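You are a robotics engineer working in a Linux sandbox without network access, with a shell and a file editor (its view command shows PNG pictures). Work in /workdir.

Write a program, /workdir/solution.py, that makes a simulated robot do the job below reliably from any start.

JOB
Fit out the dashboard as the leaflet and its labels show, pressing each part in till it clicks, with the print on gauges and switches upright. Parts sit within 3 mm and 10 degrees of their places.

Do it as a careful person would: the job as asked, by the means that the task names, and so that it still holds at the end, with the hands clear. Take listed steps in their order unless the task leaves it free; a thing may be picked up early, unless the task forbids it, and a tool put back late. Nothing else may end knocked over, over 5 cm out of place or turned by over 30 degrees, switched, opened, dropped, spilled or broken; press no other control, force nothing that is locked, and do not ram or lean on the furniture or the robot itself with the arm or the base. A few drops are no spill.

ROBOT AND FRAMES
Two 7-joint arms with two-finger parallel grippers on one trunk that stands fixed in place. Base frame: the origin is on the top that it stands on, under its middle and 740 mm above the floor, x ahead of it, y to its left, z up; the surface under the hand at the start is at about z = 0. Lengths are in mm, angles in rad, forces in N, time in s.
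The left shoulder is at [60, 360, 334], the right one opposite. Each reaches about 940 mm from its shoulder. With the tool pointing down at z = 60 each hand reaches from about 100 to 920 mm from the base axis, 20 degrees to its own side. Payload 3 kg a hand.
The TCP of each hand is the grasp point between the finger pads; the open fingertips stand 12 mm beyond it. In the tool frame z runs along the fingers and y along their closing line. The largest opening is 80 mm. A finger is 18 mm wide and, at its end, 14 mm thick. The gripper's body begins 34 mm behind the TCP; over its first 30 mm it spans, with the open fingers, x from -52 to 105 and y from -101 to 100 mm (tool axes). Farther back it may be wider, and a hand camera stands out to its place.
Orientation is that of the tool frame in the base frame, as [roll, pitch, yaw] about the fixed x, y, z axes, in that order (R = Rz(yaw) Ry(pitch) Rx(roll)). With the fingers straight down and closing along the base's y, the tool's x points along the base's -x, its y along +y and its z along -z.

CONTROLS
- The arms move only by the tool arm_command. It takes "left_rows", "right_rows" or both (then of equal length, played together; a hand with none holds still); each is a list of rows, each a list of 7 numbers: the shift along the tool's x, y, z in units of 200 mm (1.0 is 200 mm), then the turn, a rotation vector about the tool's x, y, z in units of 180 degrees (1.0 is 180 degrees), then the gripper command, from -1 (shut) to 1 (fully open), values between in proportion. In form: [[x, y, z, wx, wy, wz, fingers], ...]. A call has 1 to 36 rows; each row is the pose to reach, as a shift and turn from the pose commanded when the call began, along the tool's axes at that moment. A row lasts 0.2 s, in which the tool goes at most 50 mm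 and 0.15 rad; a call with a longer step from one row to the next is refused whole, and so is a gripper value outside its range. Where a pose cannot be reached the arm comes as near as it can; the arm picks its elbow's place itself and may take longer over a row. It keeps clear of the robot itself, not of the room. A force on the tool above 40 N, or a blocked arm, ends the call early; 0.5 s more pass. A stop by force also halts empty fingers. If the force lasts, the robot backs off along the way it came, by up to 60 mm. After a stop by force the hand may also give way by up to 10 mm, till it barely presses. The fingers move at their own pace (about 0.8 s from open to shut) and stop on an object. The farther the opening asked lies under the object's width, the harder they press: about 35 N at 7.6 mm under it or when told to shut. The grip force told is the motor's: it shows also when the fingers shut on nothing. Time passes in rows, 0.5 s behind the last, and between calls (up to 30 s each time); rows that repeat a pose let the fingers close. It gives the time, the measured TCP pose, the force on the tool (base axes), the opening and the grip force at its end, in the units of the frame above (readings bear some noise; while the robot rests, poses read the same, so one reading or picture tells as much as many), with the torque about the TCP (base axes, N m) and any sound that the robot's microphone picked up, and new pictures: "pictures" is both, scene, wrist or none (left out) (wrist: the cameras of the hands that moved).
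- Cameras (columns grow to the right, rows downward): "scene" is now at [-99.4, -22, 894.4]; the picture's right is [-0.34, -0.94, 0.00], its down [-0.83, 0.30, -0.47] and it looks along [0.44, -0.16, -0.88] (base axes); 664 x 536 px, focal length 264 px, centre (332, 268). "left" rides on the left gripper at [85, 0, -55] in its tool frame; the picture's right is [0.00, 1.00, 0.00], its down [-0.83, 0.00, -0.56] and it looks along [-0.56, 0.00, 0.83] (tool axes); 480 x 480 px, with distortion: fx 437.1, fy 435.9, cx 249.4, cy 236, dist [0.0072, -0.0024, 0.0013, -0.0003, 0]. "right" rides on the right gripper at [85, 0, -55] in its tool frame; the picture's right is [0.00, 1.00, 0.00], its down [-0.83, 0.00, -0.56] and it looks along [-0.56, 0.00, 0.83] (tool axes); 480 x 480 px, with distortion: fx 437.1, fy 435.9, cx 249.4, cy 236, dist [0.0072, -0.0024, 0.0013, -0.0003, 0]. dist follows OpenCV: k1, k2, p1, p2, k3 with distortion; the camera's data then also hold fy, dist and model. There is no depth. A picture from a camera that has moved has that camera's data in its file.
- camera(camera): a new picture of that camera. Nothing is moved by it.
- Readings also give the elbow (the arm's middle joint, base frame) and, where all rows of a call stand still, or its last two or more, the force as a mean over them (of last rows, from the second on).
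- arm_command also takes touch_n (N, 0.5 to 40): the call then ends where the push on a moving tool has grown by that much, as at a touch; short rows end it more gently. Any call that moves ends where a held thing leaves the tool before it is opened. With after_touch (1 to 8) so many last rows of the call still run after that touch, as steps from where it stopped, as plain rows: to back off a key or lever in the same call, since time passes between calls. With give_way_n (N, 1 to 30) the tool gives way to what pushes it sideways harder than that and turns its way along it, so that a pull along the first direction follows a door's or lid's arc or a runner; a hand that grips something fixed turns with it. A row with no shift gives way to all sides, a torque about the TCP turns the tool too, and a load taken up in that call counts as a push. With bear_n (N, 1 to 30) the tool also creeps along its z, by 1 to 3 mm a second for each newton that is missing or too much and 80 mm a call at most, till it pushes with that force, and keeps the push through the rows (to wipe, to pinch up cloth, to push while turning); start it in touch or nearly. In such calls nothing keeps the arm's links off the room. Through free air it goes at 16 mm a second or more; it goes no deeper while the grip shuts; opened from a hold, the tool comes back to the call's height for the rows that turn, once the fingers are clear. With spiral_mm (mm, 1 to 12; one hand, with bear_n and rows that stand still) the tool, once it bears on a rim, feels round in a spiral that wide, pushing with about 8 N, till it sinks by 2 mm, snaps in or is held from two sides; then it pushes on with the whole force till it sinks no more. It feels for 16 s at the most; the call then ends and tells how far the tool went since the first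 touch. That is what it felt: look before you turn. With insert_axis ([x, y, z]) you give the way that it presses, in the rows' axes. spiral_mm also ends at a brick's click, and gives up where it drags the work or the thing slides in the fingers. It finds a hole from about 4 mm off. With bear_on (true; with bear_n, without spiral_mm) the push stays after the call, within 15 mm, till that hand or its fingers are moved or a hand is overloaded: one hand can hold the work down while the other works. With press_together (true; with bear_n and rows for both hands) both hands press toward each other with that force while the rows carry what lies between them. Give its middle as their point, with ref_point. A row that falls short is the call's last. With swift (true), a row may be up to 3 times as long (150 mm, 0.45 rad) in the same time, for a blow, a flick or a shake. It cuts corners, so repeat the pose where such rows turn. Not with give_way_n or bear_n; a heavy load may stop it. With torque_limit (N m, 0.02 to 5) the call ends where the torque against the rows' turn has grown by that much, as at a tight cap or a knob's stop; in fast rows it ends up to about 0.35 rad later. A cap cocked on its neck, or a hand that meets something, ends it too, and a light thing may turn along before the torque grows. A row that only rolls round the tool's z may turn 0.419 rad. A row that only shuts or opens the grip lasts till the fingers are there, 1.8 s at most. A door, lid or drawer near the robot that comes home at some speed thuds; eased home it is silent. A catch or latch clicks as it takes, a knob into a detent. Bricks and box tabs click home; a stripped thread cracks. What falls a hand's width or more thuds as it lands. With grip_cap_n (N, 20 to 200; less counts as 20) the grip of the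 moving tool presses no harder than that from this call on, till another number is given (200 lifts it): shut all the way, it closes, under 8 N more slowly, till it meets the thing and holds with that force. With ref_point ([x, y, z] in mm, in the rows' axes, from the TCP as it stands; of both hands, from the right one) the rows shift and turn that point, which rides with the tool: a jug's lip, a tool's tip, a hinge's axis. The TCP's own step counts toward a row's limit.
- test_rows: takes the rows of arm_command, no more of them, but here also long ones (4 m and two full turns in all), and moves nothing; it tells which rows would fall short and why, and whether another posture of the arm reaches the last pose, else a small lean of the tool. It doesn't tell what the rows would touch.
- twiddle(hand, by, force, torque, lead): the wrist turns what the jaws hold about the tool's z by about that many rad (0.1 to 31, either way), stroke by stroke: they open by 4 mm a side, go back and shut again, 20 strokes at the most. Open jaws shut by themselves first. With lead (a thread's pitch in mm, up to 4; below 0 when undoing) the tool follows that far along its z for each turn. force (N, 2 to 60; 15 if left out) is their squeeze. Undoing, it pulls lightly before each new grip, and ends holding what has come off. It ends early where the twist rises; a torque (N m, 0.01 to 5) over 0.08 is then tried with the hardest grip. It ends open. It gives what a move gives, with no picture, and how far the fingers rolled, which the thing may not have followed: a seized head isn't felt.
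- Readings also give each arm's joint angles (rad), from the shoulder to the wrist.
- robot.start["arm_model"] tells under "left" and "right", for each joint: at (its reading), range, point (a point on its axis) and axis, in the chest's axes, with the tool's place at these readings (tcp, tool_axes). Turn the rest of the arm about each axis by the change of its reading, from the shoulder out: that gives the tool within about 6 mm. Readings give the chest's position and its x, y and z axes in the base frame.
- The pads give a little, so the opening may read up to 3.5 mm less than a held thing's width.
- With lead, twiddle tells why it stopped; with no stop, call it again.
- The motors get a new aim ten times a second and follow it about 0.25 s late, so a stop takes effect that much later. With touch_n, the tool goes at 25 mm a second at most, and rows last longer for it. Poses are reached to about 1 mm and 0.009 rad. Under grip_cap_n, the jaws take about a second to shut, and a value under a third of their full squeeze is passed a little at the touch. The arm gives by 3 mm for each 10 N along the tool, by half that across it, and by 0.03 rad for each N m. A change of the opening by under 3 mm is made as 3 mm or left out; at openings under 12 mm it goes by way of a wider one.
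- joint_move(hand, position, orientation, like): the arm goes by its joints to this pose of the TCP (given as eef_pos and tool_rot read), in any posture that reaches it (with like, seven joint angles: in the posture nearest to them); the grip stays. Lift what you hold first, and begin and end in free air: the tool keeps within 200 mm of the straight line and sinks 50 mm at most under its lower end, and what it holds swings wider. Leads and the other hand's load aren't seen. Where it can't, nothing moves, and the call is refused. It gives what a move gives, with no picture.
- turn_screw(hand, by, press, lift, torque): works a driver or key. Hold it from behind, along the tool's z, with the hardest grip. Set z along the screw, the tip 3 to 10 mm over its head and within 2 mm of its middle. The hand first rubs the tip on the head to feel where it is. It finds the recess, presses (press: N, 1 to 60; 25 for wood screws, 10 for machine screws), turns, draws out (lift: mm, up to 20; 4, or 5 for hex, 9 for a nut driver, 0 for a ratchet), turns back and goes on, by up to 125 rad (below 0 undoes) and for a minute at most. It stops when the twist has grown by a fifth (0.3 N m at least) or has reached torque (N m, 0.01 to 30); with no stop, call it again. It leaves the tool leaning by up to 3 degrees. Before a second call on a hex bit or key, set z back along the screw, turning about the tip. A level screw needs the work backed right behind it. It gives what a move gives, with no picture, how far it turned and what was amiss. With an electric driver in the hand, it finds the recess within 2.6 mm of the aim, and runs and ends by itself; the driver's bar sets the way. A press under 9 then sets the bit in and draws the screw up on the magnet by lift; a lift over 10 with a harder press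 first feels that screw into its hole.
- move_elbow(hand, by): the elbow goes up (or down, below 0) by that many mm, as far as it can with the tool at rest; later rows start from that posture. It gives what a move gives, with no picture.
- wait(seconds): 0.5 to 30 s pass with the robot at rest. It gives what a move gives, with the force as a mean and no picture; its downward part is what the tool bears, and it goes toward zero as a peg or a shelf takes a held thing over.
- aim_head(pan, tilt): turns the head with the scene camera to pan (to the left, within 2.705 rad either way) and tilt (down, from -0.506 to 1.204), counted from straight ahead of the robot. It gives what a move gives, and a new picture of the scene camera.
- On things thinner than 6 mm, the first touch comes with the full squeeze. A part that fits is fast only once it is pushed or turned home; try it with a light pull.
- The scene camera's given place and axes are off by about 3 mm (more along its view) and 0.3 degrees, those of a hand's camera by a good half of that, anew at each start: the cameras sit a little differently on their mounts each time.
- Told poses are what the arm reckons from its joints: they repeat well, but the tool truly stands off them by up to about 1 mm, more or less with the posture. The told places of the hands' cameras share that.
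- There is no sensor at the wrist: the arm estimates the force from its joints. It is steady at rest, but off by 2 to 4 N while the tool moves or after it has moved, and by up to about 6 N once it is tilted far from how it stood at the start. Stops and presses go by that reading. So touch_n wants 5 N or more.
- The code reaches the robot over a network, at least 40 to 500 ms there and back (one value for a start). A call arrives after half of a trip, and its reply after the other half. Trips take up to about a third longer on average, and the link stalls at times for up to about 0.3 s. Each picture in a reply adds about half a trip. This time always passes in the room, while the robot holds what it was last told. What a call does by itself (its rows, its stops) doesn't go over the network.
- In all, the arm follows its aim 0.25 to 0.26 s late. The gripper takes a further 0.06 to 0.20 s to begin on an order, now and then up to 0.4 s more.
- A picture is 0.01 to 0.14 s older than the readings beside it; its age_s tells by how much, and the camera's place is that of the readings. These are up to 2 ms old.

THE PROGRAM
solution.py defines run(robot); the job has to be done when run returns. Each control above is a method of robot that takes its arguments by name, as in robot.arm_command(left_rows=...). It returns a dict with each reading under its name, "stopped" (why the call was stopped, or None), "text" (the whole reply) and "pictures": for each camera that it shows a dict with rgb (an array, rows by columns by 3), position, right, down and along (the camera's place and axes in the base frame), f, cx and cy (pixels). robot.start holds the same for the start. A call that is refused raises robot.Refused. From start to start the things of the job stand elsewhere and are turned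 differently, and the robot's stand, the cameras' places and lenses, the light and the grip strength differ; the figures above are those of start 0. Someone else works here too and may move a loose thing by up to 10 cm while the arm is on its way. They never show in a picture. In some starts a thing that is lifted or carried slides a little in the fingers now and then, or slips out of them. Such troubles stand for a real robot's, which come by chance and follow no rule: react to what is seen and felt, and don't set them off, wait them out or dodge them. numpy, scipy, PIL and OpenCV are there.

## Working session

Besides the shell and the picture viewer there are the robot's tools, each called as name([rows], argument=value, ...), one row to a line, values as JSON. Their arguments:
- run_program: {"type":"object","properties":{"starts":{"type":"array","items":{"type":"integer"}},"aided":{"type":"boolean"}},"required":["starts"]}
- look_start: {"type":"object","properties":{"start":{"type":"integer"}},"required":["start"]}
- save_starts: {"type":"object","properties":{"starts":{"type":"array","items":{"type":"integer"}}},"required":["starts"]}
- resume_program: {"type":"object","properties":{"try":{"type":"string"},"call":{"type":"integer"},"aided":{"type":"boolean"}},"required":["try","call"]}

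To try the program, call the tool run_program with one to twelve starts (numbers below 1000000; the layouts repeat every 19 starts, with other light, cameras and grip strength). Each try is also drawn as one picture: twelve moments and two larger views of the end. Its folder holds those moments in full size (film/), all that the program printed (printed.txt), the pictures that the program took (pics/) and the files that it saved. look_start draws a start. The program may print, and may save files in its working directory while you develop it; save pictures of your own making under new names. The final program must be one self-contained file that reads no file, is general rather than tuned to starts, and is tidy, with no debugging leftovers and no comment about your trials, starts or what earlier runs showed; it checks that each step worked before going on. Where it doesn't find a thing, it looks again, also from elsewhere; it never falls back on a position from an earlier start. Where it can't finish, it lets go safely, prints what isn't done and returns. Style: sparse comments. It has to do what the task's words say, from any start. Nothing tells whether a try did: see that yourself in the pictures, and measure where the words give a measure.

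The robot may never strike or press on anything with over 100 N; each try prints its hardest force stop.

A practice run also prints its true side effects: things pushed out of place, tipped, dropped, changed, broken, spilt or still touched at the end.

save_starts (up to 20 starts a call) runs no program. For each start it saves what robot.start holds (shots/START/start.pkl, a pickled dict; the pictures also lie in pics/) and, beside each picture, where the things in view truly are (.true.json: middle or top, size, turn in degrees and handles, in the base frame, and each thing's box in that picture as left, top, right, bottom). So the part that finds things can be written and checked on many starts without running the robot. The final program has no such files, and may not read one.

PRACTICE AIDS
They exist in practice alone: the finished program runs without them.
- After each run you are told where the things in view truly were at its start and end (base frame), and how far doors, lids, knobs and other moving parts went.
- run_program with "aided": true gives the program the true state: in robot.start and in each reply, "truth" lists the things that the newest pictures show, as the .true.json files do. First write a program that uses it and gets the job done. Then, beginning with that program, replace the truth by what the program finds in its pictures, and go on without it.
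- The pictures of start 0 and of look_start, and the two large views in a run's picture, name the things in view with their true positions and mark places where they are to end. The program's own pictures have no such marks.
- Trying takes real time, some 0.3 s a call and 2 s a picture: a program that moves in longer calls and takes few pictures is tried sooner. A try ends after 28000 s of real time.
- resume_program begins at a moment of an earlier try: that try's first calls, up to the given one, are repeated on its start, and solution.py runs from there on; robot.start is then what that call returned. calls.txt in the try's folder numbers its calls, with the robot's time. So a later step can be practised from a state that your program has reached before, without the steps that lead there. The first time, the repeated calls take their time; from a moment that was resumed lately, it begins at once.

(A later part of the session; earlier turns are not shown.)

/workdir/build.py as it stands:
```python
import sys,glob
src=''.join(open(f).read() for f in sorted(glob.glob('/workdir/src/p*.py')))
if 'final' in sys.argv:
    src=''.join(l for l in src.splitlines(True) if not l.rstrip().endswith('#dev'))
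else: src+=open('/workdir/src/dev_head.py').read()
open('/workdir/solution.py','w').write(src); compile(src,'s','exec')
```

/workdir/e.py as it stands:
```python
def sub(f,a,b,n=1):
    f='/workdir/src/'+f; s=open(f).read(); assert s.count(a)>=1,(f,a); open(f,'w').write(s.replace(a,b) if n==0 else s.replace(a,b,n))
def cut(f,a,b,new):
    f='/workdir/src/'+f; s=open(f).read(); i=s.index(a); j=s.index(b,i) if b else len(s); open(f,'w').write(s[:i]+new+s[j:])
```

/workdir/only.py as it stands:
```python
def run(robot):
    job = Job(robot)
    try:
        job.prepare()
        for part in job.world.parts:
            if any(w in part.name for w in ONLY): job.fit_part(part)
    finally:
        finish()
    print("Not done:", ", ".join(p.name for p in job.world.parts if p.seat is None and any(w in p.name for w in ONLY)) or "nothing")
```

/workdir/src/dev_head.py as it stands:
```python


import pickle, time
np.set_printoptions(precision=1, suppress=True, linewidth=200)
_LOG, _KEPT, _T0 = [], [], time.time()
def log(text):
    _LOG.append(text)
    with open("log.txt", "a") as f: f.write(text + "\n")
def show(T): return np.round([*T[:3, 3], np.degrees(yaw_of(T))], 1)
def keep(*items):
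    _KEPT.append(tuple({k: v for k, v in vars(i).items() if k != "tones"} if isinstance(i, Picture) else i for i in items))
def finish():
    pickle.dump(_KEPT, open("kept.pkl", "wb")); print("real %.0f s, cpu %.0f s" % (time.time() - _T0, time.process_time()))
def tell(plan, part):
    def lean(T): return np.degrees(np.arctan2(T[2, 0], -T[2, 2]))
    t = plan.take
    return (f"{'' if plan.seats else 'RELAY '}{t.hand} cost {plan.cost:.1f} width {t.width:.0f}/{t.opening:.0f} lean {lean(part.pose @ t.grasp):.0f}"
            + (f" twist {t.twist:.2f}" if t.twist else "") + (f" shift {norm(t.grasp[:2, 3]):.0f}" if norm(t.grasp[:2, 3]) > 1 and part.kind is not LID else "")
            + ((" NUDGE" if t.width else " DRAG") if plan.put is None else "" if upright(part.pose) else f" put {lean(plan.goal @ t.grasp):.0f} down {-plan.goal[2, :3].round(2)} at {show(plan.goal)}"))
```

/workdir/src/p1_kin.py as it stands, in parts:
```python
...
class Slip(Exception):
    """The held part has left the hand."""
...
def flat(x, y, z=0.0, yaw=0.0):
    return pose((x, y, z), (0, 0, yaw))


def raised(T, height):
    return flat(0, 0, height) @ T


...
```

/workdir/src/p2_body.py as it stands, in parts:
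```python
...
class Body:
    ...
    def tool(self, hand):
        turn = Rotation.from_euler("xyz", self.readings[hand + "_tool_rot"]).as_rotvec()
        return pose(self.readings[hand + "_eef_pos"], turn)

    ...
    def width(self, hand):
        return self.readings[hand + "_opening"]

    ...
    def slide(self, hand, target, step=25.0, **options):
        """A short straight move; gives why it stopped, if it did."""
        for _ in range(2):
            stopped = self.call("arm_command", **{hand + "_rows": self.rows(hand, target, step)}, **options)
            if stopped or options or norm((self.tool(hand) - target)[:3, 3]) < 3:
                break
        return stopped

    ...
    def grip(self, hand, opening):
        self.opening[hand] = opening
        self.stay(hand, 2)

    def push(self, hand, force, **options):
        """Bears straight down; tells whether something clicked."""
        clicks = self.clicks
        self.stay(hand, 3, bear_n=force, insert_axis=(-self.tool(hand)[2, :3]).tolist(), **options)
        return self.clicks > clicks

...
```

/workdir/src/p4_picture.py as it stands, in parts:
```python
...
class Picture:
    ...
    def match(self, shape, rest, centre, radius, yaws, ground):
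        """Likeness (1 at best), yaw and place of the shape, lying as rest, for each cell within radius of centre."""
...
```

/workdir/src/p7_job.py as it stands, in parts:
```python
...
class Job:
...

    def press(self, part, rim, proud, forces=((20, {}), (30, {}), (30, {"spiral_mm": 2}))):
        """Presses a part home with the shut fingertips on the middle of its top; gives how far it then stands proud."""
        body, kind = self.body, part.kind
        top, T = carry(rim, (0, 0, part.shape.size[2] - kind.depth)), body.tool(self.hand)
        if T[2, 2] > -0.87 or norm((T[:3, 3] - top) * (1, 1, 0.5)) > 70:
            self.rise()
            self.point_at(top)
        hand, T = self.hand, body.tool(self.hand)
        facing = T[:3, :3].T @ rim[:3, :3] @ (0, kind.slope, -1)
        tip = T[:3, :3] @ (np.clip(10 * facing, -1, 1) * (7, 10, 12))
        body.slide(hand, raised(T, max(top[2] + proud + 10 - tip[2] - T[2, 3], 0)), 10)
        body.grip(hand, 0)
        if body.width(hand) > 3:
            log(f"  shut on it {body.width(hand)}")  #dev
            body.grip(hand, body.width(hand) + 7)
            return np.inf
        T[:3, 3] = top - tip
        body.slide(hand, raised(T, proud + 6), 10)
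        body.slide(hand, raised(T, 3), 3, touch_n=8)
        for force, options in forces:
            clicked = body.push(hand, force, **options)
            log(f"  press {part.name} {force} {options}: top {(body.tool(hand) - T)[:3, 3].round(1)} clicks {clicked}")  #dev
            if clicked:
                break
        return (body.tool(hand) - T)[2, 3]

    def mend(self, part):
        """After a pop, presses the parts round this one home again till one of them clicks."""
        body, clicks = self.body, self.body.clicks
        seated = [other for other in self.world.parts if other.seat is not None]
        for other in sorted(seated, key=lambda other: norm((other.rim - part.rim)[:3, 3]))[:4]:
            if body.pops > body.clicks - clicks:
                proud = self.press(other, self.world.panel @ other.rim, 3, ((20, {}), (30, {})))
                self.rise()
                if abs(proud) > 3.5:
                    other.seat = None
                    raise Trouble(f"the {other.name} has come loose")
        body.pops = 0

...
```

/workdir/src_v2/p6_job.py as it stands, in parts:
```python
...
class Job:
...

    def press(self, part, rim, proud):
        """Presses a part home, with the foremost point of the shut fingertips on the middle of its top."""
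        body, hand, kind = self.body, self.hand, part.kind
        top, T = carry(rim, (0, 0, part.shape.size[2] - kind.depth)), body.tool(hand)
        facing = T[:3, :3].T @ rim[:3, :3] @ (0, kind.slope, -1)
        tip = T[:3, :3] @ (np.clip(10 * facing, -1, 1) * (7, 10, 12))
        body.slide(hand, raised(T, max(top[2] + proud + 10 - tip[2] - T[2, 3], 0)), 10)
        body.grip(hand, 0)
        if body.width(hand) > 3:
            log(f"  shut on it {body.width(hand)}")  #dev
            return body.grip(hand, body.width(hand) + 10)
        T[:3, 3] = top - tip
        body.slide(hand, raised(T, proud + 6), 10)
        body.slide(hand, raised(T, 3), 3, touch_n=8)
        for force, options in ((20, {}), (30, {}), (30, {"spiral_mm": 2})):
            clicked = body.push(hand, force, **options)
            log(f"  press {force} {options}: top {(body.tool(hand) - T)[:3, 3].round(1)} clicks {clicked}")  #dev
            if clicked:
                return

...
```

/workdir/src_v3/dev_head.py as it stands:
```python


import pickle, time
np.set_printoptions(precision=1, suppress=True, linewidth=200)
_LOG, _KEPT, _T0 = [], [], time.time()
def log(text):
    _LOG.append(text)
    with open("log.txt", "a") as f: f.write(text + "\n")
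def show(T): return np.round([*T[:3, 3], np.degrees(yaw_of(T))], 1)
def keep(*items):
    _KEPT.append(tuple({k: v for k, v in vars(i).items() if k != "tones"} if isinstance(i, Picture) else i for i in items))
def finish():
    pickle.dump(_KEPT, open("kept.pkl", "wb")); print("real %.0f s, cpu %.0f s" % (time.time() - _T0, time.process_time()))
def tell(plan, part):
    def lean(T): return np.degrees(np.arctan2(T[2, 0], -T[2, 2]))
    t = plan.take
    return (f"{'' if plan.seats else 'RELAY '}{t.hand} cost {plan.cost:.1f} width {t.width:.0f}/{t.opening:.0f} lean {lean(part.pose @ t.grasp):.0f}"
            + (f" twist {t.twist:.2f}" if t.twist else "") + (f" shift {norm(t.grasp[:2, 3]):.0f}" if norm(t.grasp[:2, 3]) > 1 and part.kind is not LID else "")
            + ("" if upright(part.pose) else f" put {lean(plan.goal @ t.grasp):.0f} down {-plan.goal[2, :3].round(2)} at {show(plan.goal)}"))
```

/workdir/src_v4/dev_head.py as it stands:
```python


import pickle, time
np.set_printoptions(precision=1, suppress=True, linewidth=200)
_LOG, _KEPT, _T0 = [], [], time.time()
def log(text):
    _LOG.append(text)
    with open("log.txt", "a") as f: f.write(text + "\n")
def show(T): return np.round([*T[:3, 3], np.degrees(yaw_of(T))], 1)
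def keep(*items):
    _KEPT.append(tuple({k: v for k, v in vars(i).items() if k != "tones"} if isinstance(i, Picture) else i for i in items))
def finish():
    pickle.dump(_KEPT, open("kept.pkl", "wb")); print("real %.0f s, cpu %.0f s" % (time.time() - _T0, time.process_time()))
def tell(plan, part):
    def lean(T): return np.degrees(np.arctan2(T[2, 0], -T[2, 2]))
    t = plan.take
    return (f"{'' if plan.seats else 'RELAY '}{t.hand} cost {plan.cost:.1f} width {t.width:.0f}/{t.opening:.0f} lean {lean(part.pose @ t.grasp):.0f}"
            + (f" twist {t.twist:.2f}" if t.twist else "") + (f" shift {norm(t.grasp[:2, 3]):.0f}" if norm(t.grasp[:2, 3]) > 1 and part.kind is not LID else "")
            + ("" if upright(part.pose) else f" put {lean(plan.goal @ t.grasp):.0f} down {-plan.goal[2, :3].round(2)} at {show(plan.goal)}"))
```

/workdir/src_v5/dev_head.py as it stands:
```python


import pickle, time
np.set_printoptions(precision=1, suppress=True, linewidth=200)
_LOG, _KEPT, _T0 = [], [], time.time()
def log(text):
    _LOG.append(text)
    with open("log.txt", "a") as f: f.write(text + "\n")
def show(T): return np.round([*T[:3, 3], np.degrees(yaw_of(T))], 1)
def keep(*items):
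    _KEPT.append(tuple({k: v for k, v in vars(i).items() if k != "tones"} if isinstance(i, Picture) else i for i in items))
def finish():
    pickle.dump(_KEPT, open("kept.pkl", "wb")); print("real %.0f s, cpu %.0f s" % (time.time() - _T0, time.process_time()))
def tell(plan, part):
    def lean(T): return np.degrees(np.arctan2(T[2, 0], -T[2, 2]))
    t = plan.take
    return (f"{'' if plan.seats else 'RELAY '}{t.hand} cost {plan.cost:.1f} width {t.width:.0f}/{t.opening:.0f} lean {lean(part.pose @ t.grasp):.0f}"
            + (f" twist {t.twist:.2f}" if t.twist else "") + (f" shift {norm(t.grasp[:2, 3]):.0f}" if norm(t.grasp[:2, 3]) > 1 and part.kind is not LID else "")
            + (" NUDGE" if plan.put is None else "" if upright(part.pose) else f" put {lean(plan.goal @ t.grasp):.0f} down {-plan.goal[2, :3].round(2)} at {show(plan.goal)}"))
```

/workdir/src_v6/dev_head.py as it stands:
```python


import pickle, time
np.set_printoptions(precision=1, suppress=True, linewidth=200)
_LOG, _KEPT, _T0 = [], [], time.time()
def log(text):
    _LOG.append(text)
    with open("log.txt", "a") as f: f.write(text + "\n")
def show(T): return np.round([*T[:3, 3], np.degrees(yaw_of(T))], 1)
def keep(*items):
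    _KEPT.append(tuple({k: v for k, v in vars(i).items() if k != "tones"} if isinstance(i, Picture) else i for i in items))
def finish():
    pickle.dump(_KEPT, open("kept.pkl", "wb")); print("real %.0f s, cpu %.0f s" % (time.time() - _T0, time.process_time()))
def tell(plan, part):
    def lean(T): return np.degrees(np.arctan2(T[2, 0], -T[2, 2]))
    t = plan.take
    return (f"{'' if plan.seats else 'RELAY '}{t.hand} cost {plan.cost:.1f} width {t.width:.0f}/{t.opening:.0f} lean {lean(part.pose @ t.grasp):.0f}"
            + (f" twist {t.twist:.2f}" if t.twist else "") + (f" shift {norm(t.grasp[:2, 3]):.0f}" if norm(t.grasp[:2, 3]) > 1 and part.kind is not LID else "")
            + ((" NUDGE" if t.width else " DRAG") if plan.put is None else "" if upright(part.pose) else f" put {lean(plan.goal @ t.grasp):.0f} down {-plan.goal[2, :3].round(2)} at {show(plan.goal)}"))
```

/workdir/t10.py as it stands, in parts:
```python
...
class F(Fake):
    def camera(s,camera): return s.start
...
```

run_program(starts=[109,103,12], aided=true)

```text
start 109: the program ran to its end; ended at 173 s after 80 calls; force stops 1, the hardest at 40 N; side effects: none; picture: runs/048_start109/film.png
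truly, at the start (base frame, mm): fuel gauge middle [203.0, 88.0, 20.0], turned -14.0 degrees; volt gauge middle [434.0, -16.0, 20.0], turned -37.0 degrees; trim gauge middle [368.0, 51.0, 20.0], turned -16.0 degrees; rocker switch middle [341.0, -107.0, 18.0], turned -43.0 degrees; blade fuse middle [633.0, -589.0, 19.0], turned -34.0 degrees; rocker switch middle [239.0, -201.0, 18.0], turned -74.0 degrees; blade fuse middle [723.0, -649.0, 19.0], turned -34.0 degrees; rocker switch middle [260.0, -45.0, 18.0], turned -65.0 degrees; blade fuse middle [573.0, -548.0, 19.0], turned -34.0 degrees; rocker switch middle [199.0, -281.0, 18.0], turned -15.0 degrees; blade fuse middle [693.0, -629.0, 19.0], turned -34.0 degrees; rocker switch middle [215.0, -125.0, 18.0], turned -31.0 degrees; blade fuse middle [603.0, -568.0, 19.0], turned -34.0 degrees; rocker switch middle [74.0, -179.0, 18.0], turned -7.0 degrees; blade fuse middle [663.0, -609.0, 19.0], turned -34.0 degrees; fuse cover middle [689.0, -505.0, 13.0], turned -45.0 degrees
truly, at the end (base frame, mm): fuel gauge middle [425.0, -183.0, 36.0], turned -62.0 degrees; volt gauge middle [477.0, -235.0, 36.0], turned -28.0 degrees; trim gauge middle [528.0, -286.0, 36.0], turned -57.0 degrees; rocker switch middle [341.0, -107.0, 18.0], turned -43.0 degrees; rocker switch middle [239.0, -201.0, 18.0], turned -74.0 degrees; rocker switch middle [260.0, -45.0, 18.0], turned -65.0 degrees; rocker switch middle [199.0, -281.0, 18.0], turned -15.0 degrees; rocker switch middle [215.0, -125.0, 18.0], turned -31.0 degrees; rocker switch middle [74.0, -179.0, 18.0], turned -7.0 degrees; fuse cover middle [689.0, -505.0, 13.0], turned -45.0 degrees; panel leaflet middle [749.0, -165.0, 133.0], turned -49.0 degrees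; fuse stand middle [648.0, -599.0, 8.0], turned -34.0 degrees
real 191 s, cpu 19 s
Not done: nothing

start 103: the program ran to its end; ended at 126 s after 74 calls; force stops 1, the hardest at 40 N; side effects: none; picture: runs/048_start103/film.png
truly, at the start (base frame, mm): fuel gauge middle [378.0, 55.0, 20.0], turned -16.0 degrees; volt gauge middle [466.0, -78.0, 20.0], turned -63.0 degrees; trim gauge middle [334.0, -66.0, 20.0], turned -54.0 degrees; rocker switch middle [280.0, -142.0, 18.0], turned -47.0 degrees; blade fuse middle [583.0, -620.0, 19.0], turned -29.0 degrees; rocker switch middle [242.0, -214.0, 18.0], turned -60.0 degrees; blade fuse middle [678.0, -672.0, 19.0], turned -29.0 degrees; rocker switch middle [291.0, -22.0, 18.0], turned -44.0 degrees; blade fuse middle [520.0, -585.0, 19.0], turned -29.0 degrees; rocker switch middle [116.0, -227.0, 18.0], turned -34.0 degrees; blade fuse middle [647.0, -654.0, 19.0], turned -29.0 degrees; rocker switch middle [235.0, 53.0, 18.0], turned -74.0 degrees; blade fuse middle [552.0, -602.0, 19.0], turned -29.0 degrees; rocker switch middle [149.0, -12.0, 18.0], turned -10.0 degrees; blade fuse middle [615.0, -637.0, 19.0], turned -29.0 degrees; fuse cover middle [674.0, -533.0, 13.0], turned -37.0 degrees
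truly, at the end (base frame, mm): fuel gauge middle [425.0, -183.0, 36.0], turned -45.0 degrees; volt gauge middle [477.0, -235.0, 36.0], turned -62.0 degrees; trim gauge middle [528.0, -286.0, 36.0], turned -27.0 degrees; rocker switch middle [280.0, -142.0, 18.0], turned -47.0 degrees; rocker switch middle [242.0, -214.0, 18.0], turned -60.0 degrees; rocker switch middle [291.0, -22.0, 18.0], turned -44.0 degrees; rocker switch middle [116.0, -227.0, 18.0], turned -34.0 degrees; rocker switch middle [235.0, 53.0, 18.0], turned -74.0 degrees; rocker switch middle [149.0, -12.0, 18.0], turned -10.0 degrees; fuse cover middle [674.0, -533.0, 13.0], turned -37.0 degrees; panel leaflet middle [699.0, -99.0, 133.0], turned -45.0 degrees; fuse stand middle [599.0, -628.0, 8.0], turned -29.0 degrees
real 149 s, cpu 20 s
Not done: nothing

start 12: the program ran to its end; ended at 131 s after 79 calls; force stops 1, the hardest at 40 N; side effects: none; picture: runs/048_start12/film.png
truly, at the start (base frame, mm): fuel gauge middle [818.0, 421.0, 20.0], turned -124.0 degrees; volt gauge middle [612.0, 226.0, 20.0], turned -115.0 degrees; trim gauge middle [638.0, 346.0, 20.0], turned -165.0 degrees; rocker switch middle [564.0, 391.0, 18.0], turned -142.0 degrees; rocker switch middle [374.0, 474.0, 18.0], turned -130.0 degrees; rocker switch middle [495.0, 462.0, 18.0], turned -139.0 degrees; rocker switch middle [428.0, 548.0, 18.0], turned -126.0 degrees; rocker switch middle [575.0, 518.0, 18.0], turned -150.0 degrees; rocker switch middle [683.0, 534.0, 18.0], turned -134.0 degrees; fuse cover middle [192.0, 28.0, 13.0], turned -133.0 degrees; power outlet middle [327.0, 19.0, 22.0], turned -168.0 degrees; outlet cap middle [254.0, -44.0, 9.0], turned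 -117.0 degrees; stop button middle [268.0, -120.0, 22.0], turned -167.0 degrees; panel leaflet middle [557.0, -62.0, 133.0], turned -138.0 degrees
truly, at the end (base frame, mm): fuel gauge middle [524.0, 282.0, 36.0], turned -134.0 degrees; volt gauge middle [472.0, 231.0, 36.0], turned -152.0 degrees; trim gauge middle [421.0, 179.0, 36.0], turned -117.0 degrees; rocker switch middle [564.0, 391.0, 18.0], turned -142.0 degrees; rocker switch middle [374.0, 474.0, 18.0], turned -130.0 degrees; rocker switch middle [495.0, 462.0, 18.0], turned -139.0 degrees; rocker switch middle [428.0, 548.0, 18.0], turned -126.0 degrees; rocker switch middle [575.0, 518.0, 18.0], turned -150.0 degrees; fuse cover middle [192.0, 28.0, 13.0], turned -133.0 degrees; power outlet middle [327.0, 19.0, 22.0], turned -168.0 degrees; outlet cap middle [254.0, -44.0, 9.0], turned -117.0 degrees; stop button middle [268.0, -120.0, 22.0], turned -167.0 degrees; panel leaflet middle [557.0, -62.0, 133.0], turned -138.0 degrees; fuse stand middle [116.0, 155.0, 8.0], turned -120.0 degrees
real 153 s, cpu 19 s
Not done: nothing
```

```bash
cd /workdir; grep -h -B2 "press.*spiral_mm" runs/0[234]*/log.txt | cut -c1-100 | head -60; python - <<'E'
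import glob,re,collections
c=collections.defaultdict(list)
for f in sorted(glob.glob('runs/03[2-9]_*/log.txt')+glob.glob('runs/04*/log.txt')):
    for l in open(f):
        m=re.match(r'  press (.*) (\d\d) (\{.*\}): top \[(.*)\] clicks (\w+)',l)
        if m: c[(m.group(1).split()[-1],m.group(2),m.group(3),m.group(5))].append(float(m.group(4).split()[2]))
import numpy as np
for k,v in sorted(c.items()): print(k,len(v),np.percentile(v,[0,50,100]).round(1))
E
```

```text
  press 20 {}: top [ 0.4 -0.2  1.6] clicks False
  press 30 {}: top [ 0.4 -0.3  1.6] clicks False
  press 30 {'spiral_mm': 2}: top [-4.8  0.7  1.7] clicks False
--
  press 20 {}: top [ 0.1 -0.6  3. ] clicks False
  press 30 {}: top [ 0.2 -0.7  2.9] clicks False
  press 30 {'spiral_mm': 2}: top [-5.7  2.6  3. ] clicks False
--
  press 20 {}: top [0.3 0.  3. ] clicks False
  press 30 {}: top [ 0.4 -0.1  2.9] clicks False
  press 30 {'spiral_mm': 2}: top [-4.   6.7  2.9] clicks False
--
  press 20 {}: top [ 0.3 -0.3 15. ] clicks False
  press 30 {}: top [ 0.4 -0.4 14.9] clicks False
  press 30 {'spiral_mm': 2}: top [ 0.2  7.2 12.5] clicks False
--
  press outlet cap 20 {}: top [0.2 0.3 9.3] clicks False
  press outlet cap 30 {}: top [0.5 0.1 9.2] clicks False
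  press outlet cap 30 {'spiral_mm': 2}: top [ 0.2 -1.   9.4] clicks False
--
  press outlet cap 20 {}: top [0.4 1.1 9.2] clicks False
  press outlet cap 30 {}: top [0.6 1.3 9.2] clicks False
  press outlet cap 30 {'spiral_mm': 2}: top [1.2 2.  9.3] clicks False
--
  press outlet cap 20 {}: top [ 0.3 -0.1  8.2] clicks False
  press outlet cap 30 {}: top [ 0.7 -0.2  8.3] clicks False
  press outlet cap 30 {'spiral_mm': 2}: top [0.3 0.7 8.3] clicks False
--
  press outlet cap 20 {}: top [0.7 0.4 8.5] clicks False
  press outlet cap 30 {}: top [1.3 0.5 8.1] clicks False
  press outlet cap 30 {'spiral_mm': 2}: top [1.3 1.  8.3] clicks False
--
  press outlet cap 20 {}: top [-0.2  0.3  7.9] clicks False
  press outlet cap 30 {}: top [0.  0.3 7.9] clicks False
  press outlet cap 30 {'spiral_mm': 2}: top [0.  0.9 8.1] clicks False
--
  press outlet cap 20 {}: top [ 0.8 -0.4  8.5] clicks False
  press outlet cap 30 {}: top [ 1.1 -0.3  8.7] clicks False
  press outlet cap 30 {'spiral_mm': 2}: top [ 1.9 -0.3  8.8] clicks False
--
  press outlet cap 20 {}: top [ 1.1 -0.3  8.3] clicks False
  press outlet cap 30 {}: top [ 1.3 -0.3  8.2] clicks False
  press outlet cap 30 {'spiral_mm': 2}: top [ 2.2 -0.1  8.4] clicks False
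--
  press outlet cap 20 {}: top [ 0.8 -0.3  7.9] clicks False
  press outlet cap 30 {}: top [ 1.  -0.2  8.1] clicks False
  press outlet cap 30 {'spiral_mm': 2}: top [0.6 0.3 8.2] clicks False
--
  press outlet cap 20 {}: top [0.5 0.3 8.6] clicks False
  press outlet cap 30 {}: top [0.8 0.3 8.6] clicks False
  press outlet cap 30 {'spiral_mm': 2}: top [0.8 0.3 8.7] clicks False
--
  press BILGE switch 20 {}: top [ 0.6 -0.8 17.6] clicks False
  press BILGE switch 30 {}: top [ 0.6 -0.8 17.6] clicks False
  press BILGE switch 30 {'spiral_mm': 2}: top [ 0.9 -1.3 17.7] clicks False
--
  press PUMP switch 20 {}: top [ 0.2  0.6 17.7] clicks False
  press PUMP switch 30 {}: top [ 0.2  0.6 17.6] clicks False
  press PUMP switch 30 {'spiral_mm': 2}: top [-2.   1.3 17.7] clicks False
--
('button', '20', '{}', 'True') 46 [-0.1  0.7  2.1]
('gauge', '20', '{}', 'False') 63 [ 0.3  1.9 13.5]
('gauge', '20', '{}', 'True') 88 [-0.4  0.9  2. ]
('gauge', '30', "{'spiral_mm': 2}", 'False') 1 [1.5 1.5 1.5]
('gauge', '30', '{}', 'False') 2 [1.  1.2 1.4]
('gauge', '30', '{}', 'True') 61 [-0.8  1.   2.3]
('outlet', '20', '{}', 'False') 4 [1.2 1.4 2. ]
('outlet', '20', '{}', 'True') 41 [0.2 1.1 1.9]
('outlet', '30', '{}', 'True') 4 [0.2 0.7 0.9]
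('switch', '20', '{}', 'False') 18 [-1.  -0.  20.6]
('switch', '20', '{}', 'True') 66 [-1.9 -0.6  0.4]
('switch', '30', "{'spiral_mm': 2}", 'False') 4 [13.  17.8 18.6]
('switch', '30', '{}', 'False') 8 [-1.   8.8 20.3]
('switch', '30', '{}', 'True') 10 [-1.9 -1.1  0.3]
```

```bash
cd /workdir; sed -n 68,82p runs/043_start109/calls.txt | tr '\n' ';'; cat > solution.py <<'E'
import numpy as np
def run(robot):
    def say(t, r): print(t, r["right_eef_pos"], r["right_tool_rot"], r["right_opening"], r["right_contact_force"], [l for l in r["text"].splitlines() if "heard" in l], (r["stopped"] or "")[:80])
    def go(dz, f, n, **k): return robot.arm_command(right_rows=[[0,0,dz/200*(i+1)/n,0,0,0,f] for i in range(n)], **k)
    say("start", robot.start)
    say("stay", go(0,-1,2))
    say("up", go(-4,-1,2))
    say("firm", go(18,-1,15,touch_n=36))
    say("up", go(-50,-1,3))
    r=robot.camera(camera="right"); print([(x["name"],x["centre"],x.get("turn")) for x in r["truth"] if "trim" in x["name"]])
E
```

```text
68 139.5 s arm_command;69 141.2 s arm_command;70 143.7 s arm_command;71 145.3 s arm_command;72 146.8 s arm_command;73 148.7 s arm_command;74 149.8 s arm_command;75 151.8 s arm_command;76 153.3 s arm_command;77 154.8 s arm_command;78 171.9 s arm_command;79 173.5 s arm_command;80 174.6 s arm_command;81 177.8 s joint_move;82 178.2 s camera;
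```

resume_program(try="043_start109", call=78, aided=true)

```text
start 109: the program ran to its end; ended at 181 s after 5 calls; force stops 2, the hardest at 40 N; side effects: none; picture: runs/049_start109/film.png
truly, at the start (base frame, mm): fuel gauge middle [203.0, 88.0, 20.0], turned -14.0 degrees; volt gauge middle [434.0, -16.0, 20.0], turned -37.0 degrees; trim gauge middle [368.0, 51.0, 20.0], turned -16.0 degrees; rocker switch middle [341.0, -107.0, 18.0], turned -43.0 degrees; blade fuse middle [633.0, -589.0, 19.0], turned -34.0 degrees; rocker switch middle [239.0, -201.0, 18.0], turned -74.0 degrees; blade fuse middle [723.0, -649.0, 19.0], turned -34.0 degrees; rocker switch middle [260.0, -45.0, 18.0], turned -65.0 degrees; blade fuse middle [573.0, -548.0, 19.0], turned -34.0 degrees; rocker switch middle [199.0, -281.0, 18.0], turned -15.0 degrees; blade fuse middle [693.0, -629.0, 19.0], turned -34.0 degrees; rocker switch middle [215.0, -125.0, 18.0], turned -31.0 degrees; blade fuse middle [603.0, -568.0, 19.0], turned -34.0 degrees; rocker switch middle [74.0, -179.0, 18.0], turned -7.0 degrees; blade fuse middle [663.0, -609.0, 19.0], turned -34.0 degrees; fuse cover middle [689.0, -505.0, 13.0], turned -45.0 degrees
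truly, at the end (base frame, mm): fuel gauge middle [425.0, -183.0, 36.0], turned -46.0 degrees; volt gauge middle [477.0, -235.0, 36.0], turned -43.0 degrees; trim gauge middle [528.0, -286.0, 36.0], turned -59.0 degrees; rocker switch middle [341.0, -107.0, 18.0], turned -43.0 degrees; rocker switch middle [239.0, -201.0, 18.0], turned -74.0 degrees; rocker switch middle [260.0, -45.0, 18.0], turned -65.0 degrees; rocker switch middle [199.0, -281.0, 18.0], turned -15.0 degrees; rocker switch middle [215.0, -125.0, 18.0], turned -31.0 degrees; rocker switch middle [74.0, -179.0, 18.0], turned -7.0 degrees; fuse cover middle [689.0, -505.0, 13.0], turned -45.0 degrees; panel leaflet middle [749.0, -165.0, 133.0], turned -49.0 degrees; fuse stand middle [648.0, -599.0, 8.0], turned -34.0 degrees
start [528.3, -286.2, 69.6] [-3.135, -0.007, -0.794] 0.0 [1.1, -6.6, 5.6] [] 
stay [528.3, -286.1, 69.6] [-3.135, -0.007, -0.794] 0.0 [1.1, -6.6, 5.5] [] 
up [527.9, -284.4, 69.9] [-3.136, -0.007, -0.784] 0.0 [1.1, -2.5, -1.1] [] 
firm [527.9, -284.7, 68.9] [-3.14, -0.001, -0.782] 0.0 [0.9, -0.4, 2.2] ['heard: snap'] stopped in row 14 (right hand): the force on the tool changed by as much as was 
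up [526.7, -284.9, 118.0] [-3.138, -0.003, -0.782] 0.0 [0.2, 0.8, 0.9] [] 
[('trim gauge', [528.0, -286.0, 36.0], None)]
```

```bash
cd /workdir; python - <<'E'
from e import *
cut('p7_job.py',"        for force, options in forces:","    def mend(",'''        clicked = body.push(hand, 20) or body.push(hand, 30)
        log(f"  press {part.name}: top {(body.tool(hand) - T)[:3, 3].round(1)} clicks {clicked}")  #dev
        if not clicked and abs(body.tool(hand) - T)[2, 3] < 4:
            body.slide(hand, raised(body.tool(hand), -14), 1.2, touch_n=33)
            log(f"  firm {part.name}: top {(body.tool(hand) - T)[:3, 3].round(1)} {body.readings['text'].count('snap')}")  #dev
        return (body.tool(hand) - T)[2, 3]

''')
sub('p7_job.py','''def press(self, part, rim, proud, forces=((20, {}), (30, {}), (30, {"spiral_mm": 2}))):''','def press(self, part, rim, proud):')
sub('p7_job.py',"other.rim, 3, ((20, {}), (30, {})))","other.rim, 3)")
E
cat > twist.py <<'E'
_enter, _DONE = Job.enter, []
def enter(self, part, way, rim, doubt):
    if part.name not in _DONE:
        _DONE.append(part.name); log("TWIST"); rim = rim @ flat(0, 0, 0, 0.3 * (-1) ** len(_DONE))
        _enter(self, part, way, rim, doubt)
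        self.body.load[self.hand] = []
        self.body.grip(self.hand, self.body.width(self.hand) + 6)
        raise Slip()
    return _enter(self, part, way, rim, doubt)
Job.enter = enter
E
(cat twist.py only.py; echo 'ONLY=("gauge",)') | python probe.py
```

```text
(no output)
```

run_program(starts=[109,12], aided=true)

```text
start 109: the program ran to its end; ended at 317 s after 147 calls; force stops 0; side effects: none; picture: runs/050_start109/film.png
truly, at the start (base frame, mm): fuel gauge middle [203.0, 88.0, 20.0], turned -14.0 degrees; volt gauge middle [434.0, -16.0, 20.0], turned -37.0 degrees; trim gauge middle [368.0, 51.0, 20.0], turned -16.0 degrees; rocker switch middle [341.0, -107.0, 18.0], turned -43.0 degrees; blade fuse middle [633.0, -589.0, 19.0], turned -34.0 degrees; rocker switch middle [239.0, -201.0, 18.0], turned -74.0 degrees; blade fuse middle [723.0, -649.0, 19.0], turned -34.0 degrees; rocker switch middle [260.0, -45.0, 18.0], turned -65.0 degrees; blade fuse middle [573.0, -548.0, 19.0], turned -34.0 degrees; rocker switch middle [199.0, -281.0, 18.0], turned -15.0 degrees; blade fuse middle [693.0, -629.0, 19.0], turned -34.0 degrees; rocker switch middle [215.0, -125.0, 18.0], turned -31.0 degrees; blade fuse middle [603.0, -568.0, 19.0], turned -34.0 degrees; rocker switch middle [74.0, -179.0, 18.0], turned -7.0 degrees; blade fuse middle [663.0, -609.0, 19.0], turned -34.0 degrees; fuse cover middle [689.0, -505.0, 13.0], turned -45.0 degrees
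truly, at the end (base frame, mm): fuel gauge middle [425.0, -183.0, 36.0], turned -43.0 degrees; volt gauge middle [477.0, -235.0, 36.0], turned -45.0 degrees; trim gauge middle [528.0, -286.0, 36.0], turned -45.0 degrees; rocker switch middle [341.0, -107.0, 18.0], turned -43.0 degrees; rocker switch middle [239.0, -201.0, 18.0], turned -74.0 degrees; rocker switch middle [260.0, -45.0, 18.0], turned -65.0 degrees; rocker switch middle [199.0, -281.0, 18.0], turned -15.0 degrees; rocker switch middle [215.0, -125.0, 18.0], turned -31.0 degrees; rocker switch middle [74.0, -179.0, 18.0], turned -7.0 degrees; fuse cover middle [689.0, -505.0, 13.0], turned -45.0 degrees; power outlet middle [677.0, -347.0, 22.0], turned -26.0 degrees; panel leaflet middle [749.0, -165.0, 133.0], turned -49.0 degrees; fuse stand middle [648.0, -599.0, 8.0], turned -34.0 degrees
Trying again: the fingers missed the FUEL gauge.
The FUEL gauge slipped out of the hand.
The VOLTS gauge slipped out of the hand.
The TRIM gauge slipped out of the hand.
real 350 s, cpu 47 s
Not done: nothing

start 12: the program ran to its end; ended at 278 s after 152 calls; force stops 1, the hardest at 40 N; side effects: none; picture: runs/050_start12/film.png
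truly, at the start (base frame, mm): fuel gauge middle [818.0, 421.0, 20.0], turned -124.0 degrees; volt gauge middle [612.0, 226.0, 20.0], turned -115.0 degrees; trim gauge middle [638.0, 346.0, 20.0], turned -165.0 degrees; rocker switch middle [564.0, 391.0, 18.0], turned -142.0 degrees; rocker switch middle [374.0, 474.0, 18.0], turned -130.0 degrees; rocker switch middle [495.0, 462.0, 18.0], turned -139.0 degrees; rocker switch middle [428.0, 548.0, 18.0], turned -126.0 degrees; rocker switch middle [575.0, 518.0, 18.0], turned -150.0 degrees; rocker switch middle [683.0, 534.0, 18.0], turned -134.0 degrees; fuse cover middle [192.0, 28.0, 13.0], turned -133.0 degrees; power outlet middle [327.0, 19.0, 22.0], turned -168.0 degrees; outlet cap middle [254.0, -44.0, 9.0], turned -117.0 degrees; stop button middle [268.0, -120.0, 22.0], turned -167.0 degrees; panel leaflet middle [557.0, -62.0, 133.0], turned -138.0 degrees
truly, at the end (base frame, mm): fuel gauge middle [524.0, 282.0, 36.0], turned -131.0 degrees; volt gauge middle [472.0, 231.0, 36.0], turned -135.0 degrees; trim gauge middle [421.0, 179.0, 36.0], turned -135.0 degrees; rocker switch middle [564.0, 391.0, 18.0], turned -142.0 degrees; rocker switch middle [374.0, 474.0, 18.0], turned -130.0 degrees; rocker switch middle [495.0, 462.0, 18.0], turned -139.0 degrees; rocker switch middle [428.0, 548.0, 18.0], turned -126.0 degrees; rocker switch middle [575.0, 518.0, 18.0], turned -150.0 degrees; rocker switch middle [683.0, 534.0, 18.0], turned -134.0 degrees; fuse cover middle [192.0, 28.0, 13.0], turned -133.0 degrees; power outlet middle [327.0, 19.0, 22.0], turned -168.0 degrees; outlet cap middle [254.0, -44.0, 9.0], turned -117.0 degrees; stop button middle [268.0, -120.0, 22.0], turned -167.0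 degrees; panel leaflet middle [557.0, -62.0, 133.0], turned -138.0 degrees; fuse stand middle [116.0, 155.0, 8.0], turned -120.0 degrees
The FUEL gauge slipped out of the hand.
The VOLTS gauge slipped out of the hand.
The TRIM gauge slipped out of the hand.
real 324 s, cpu 48 s
Not done: nothing
```

```bash
cd /workdir; python build.py
```

```text
(no output)
```

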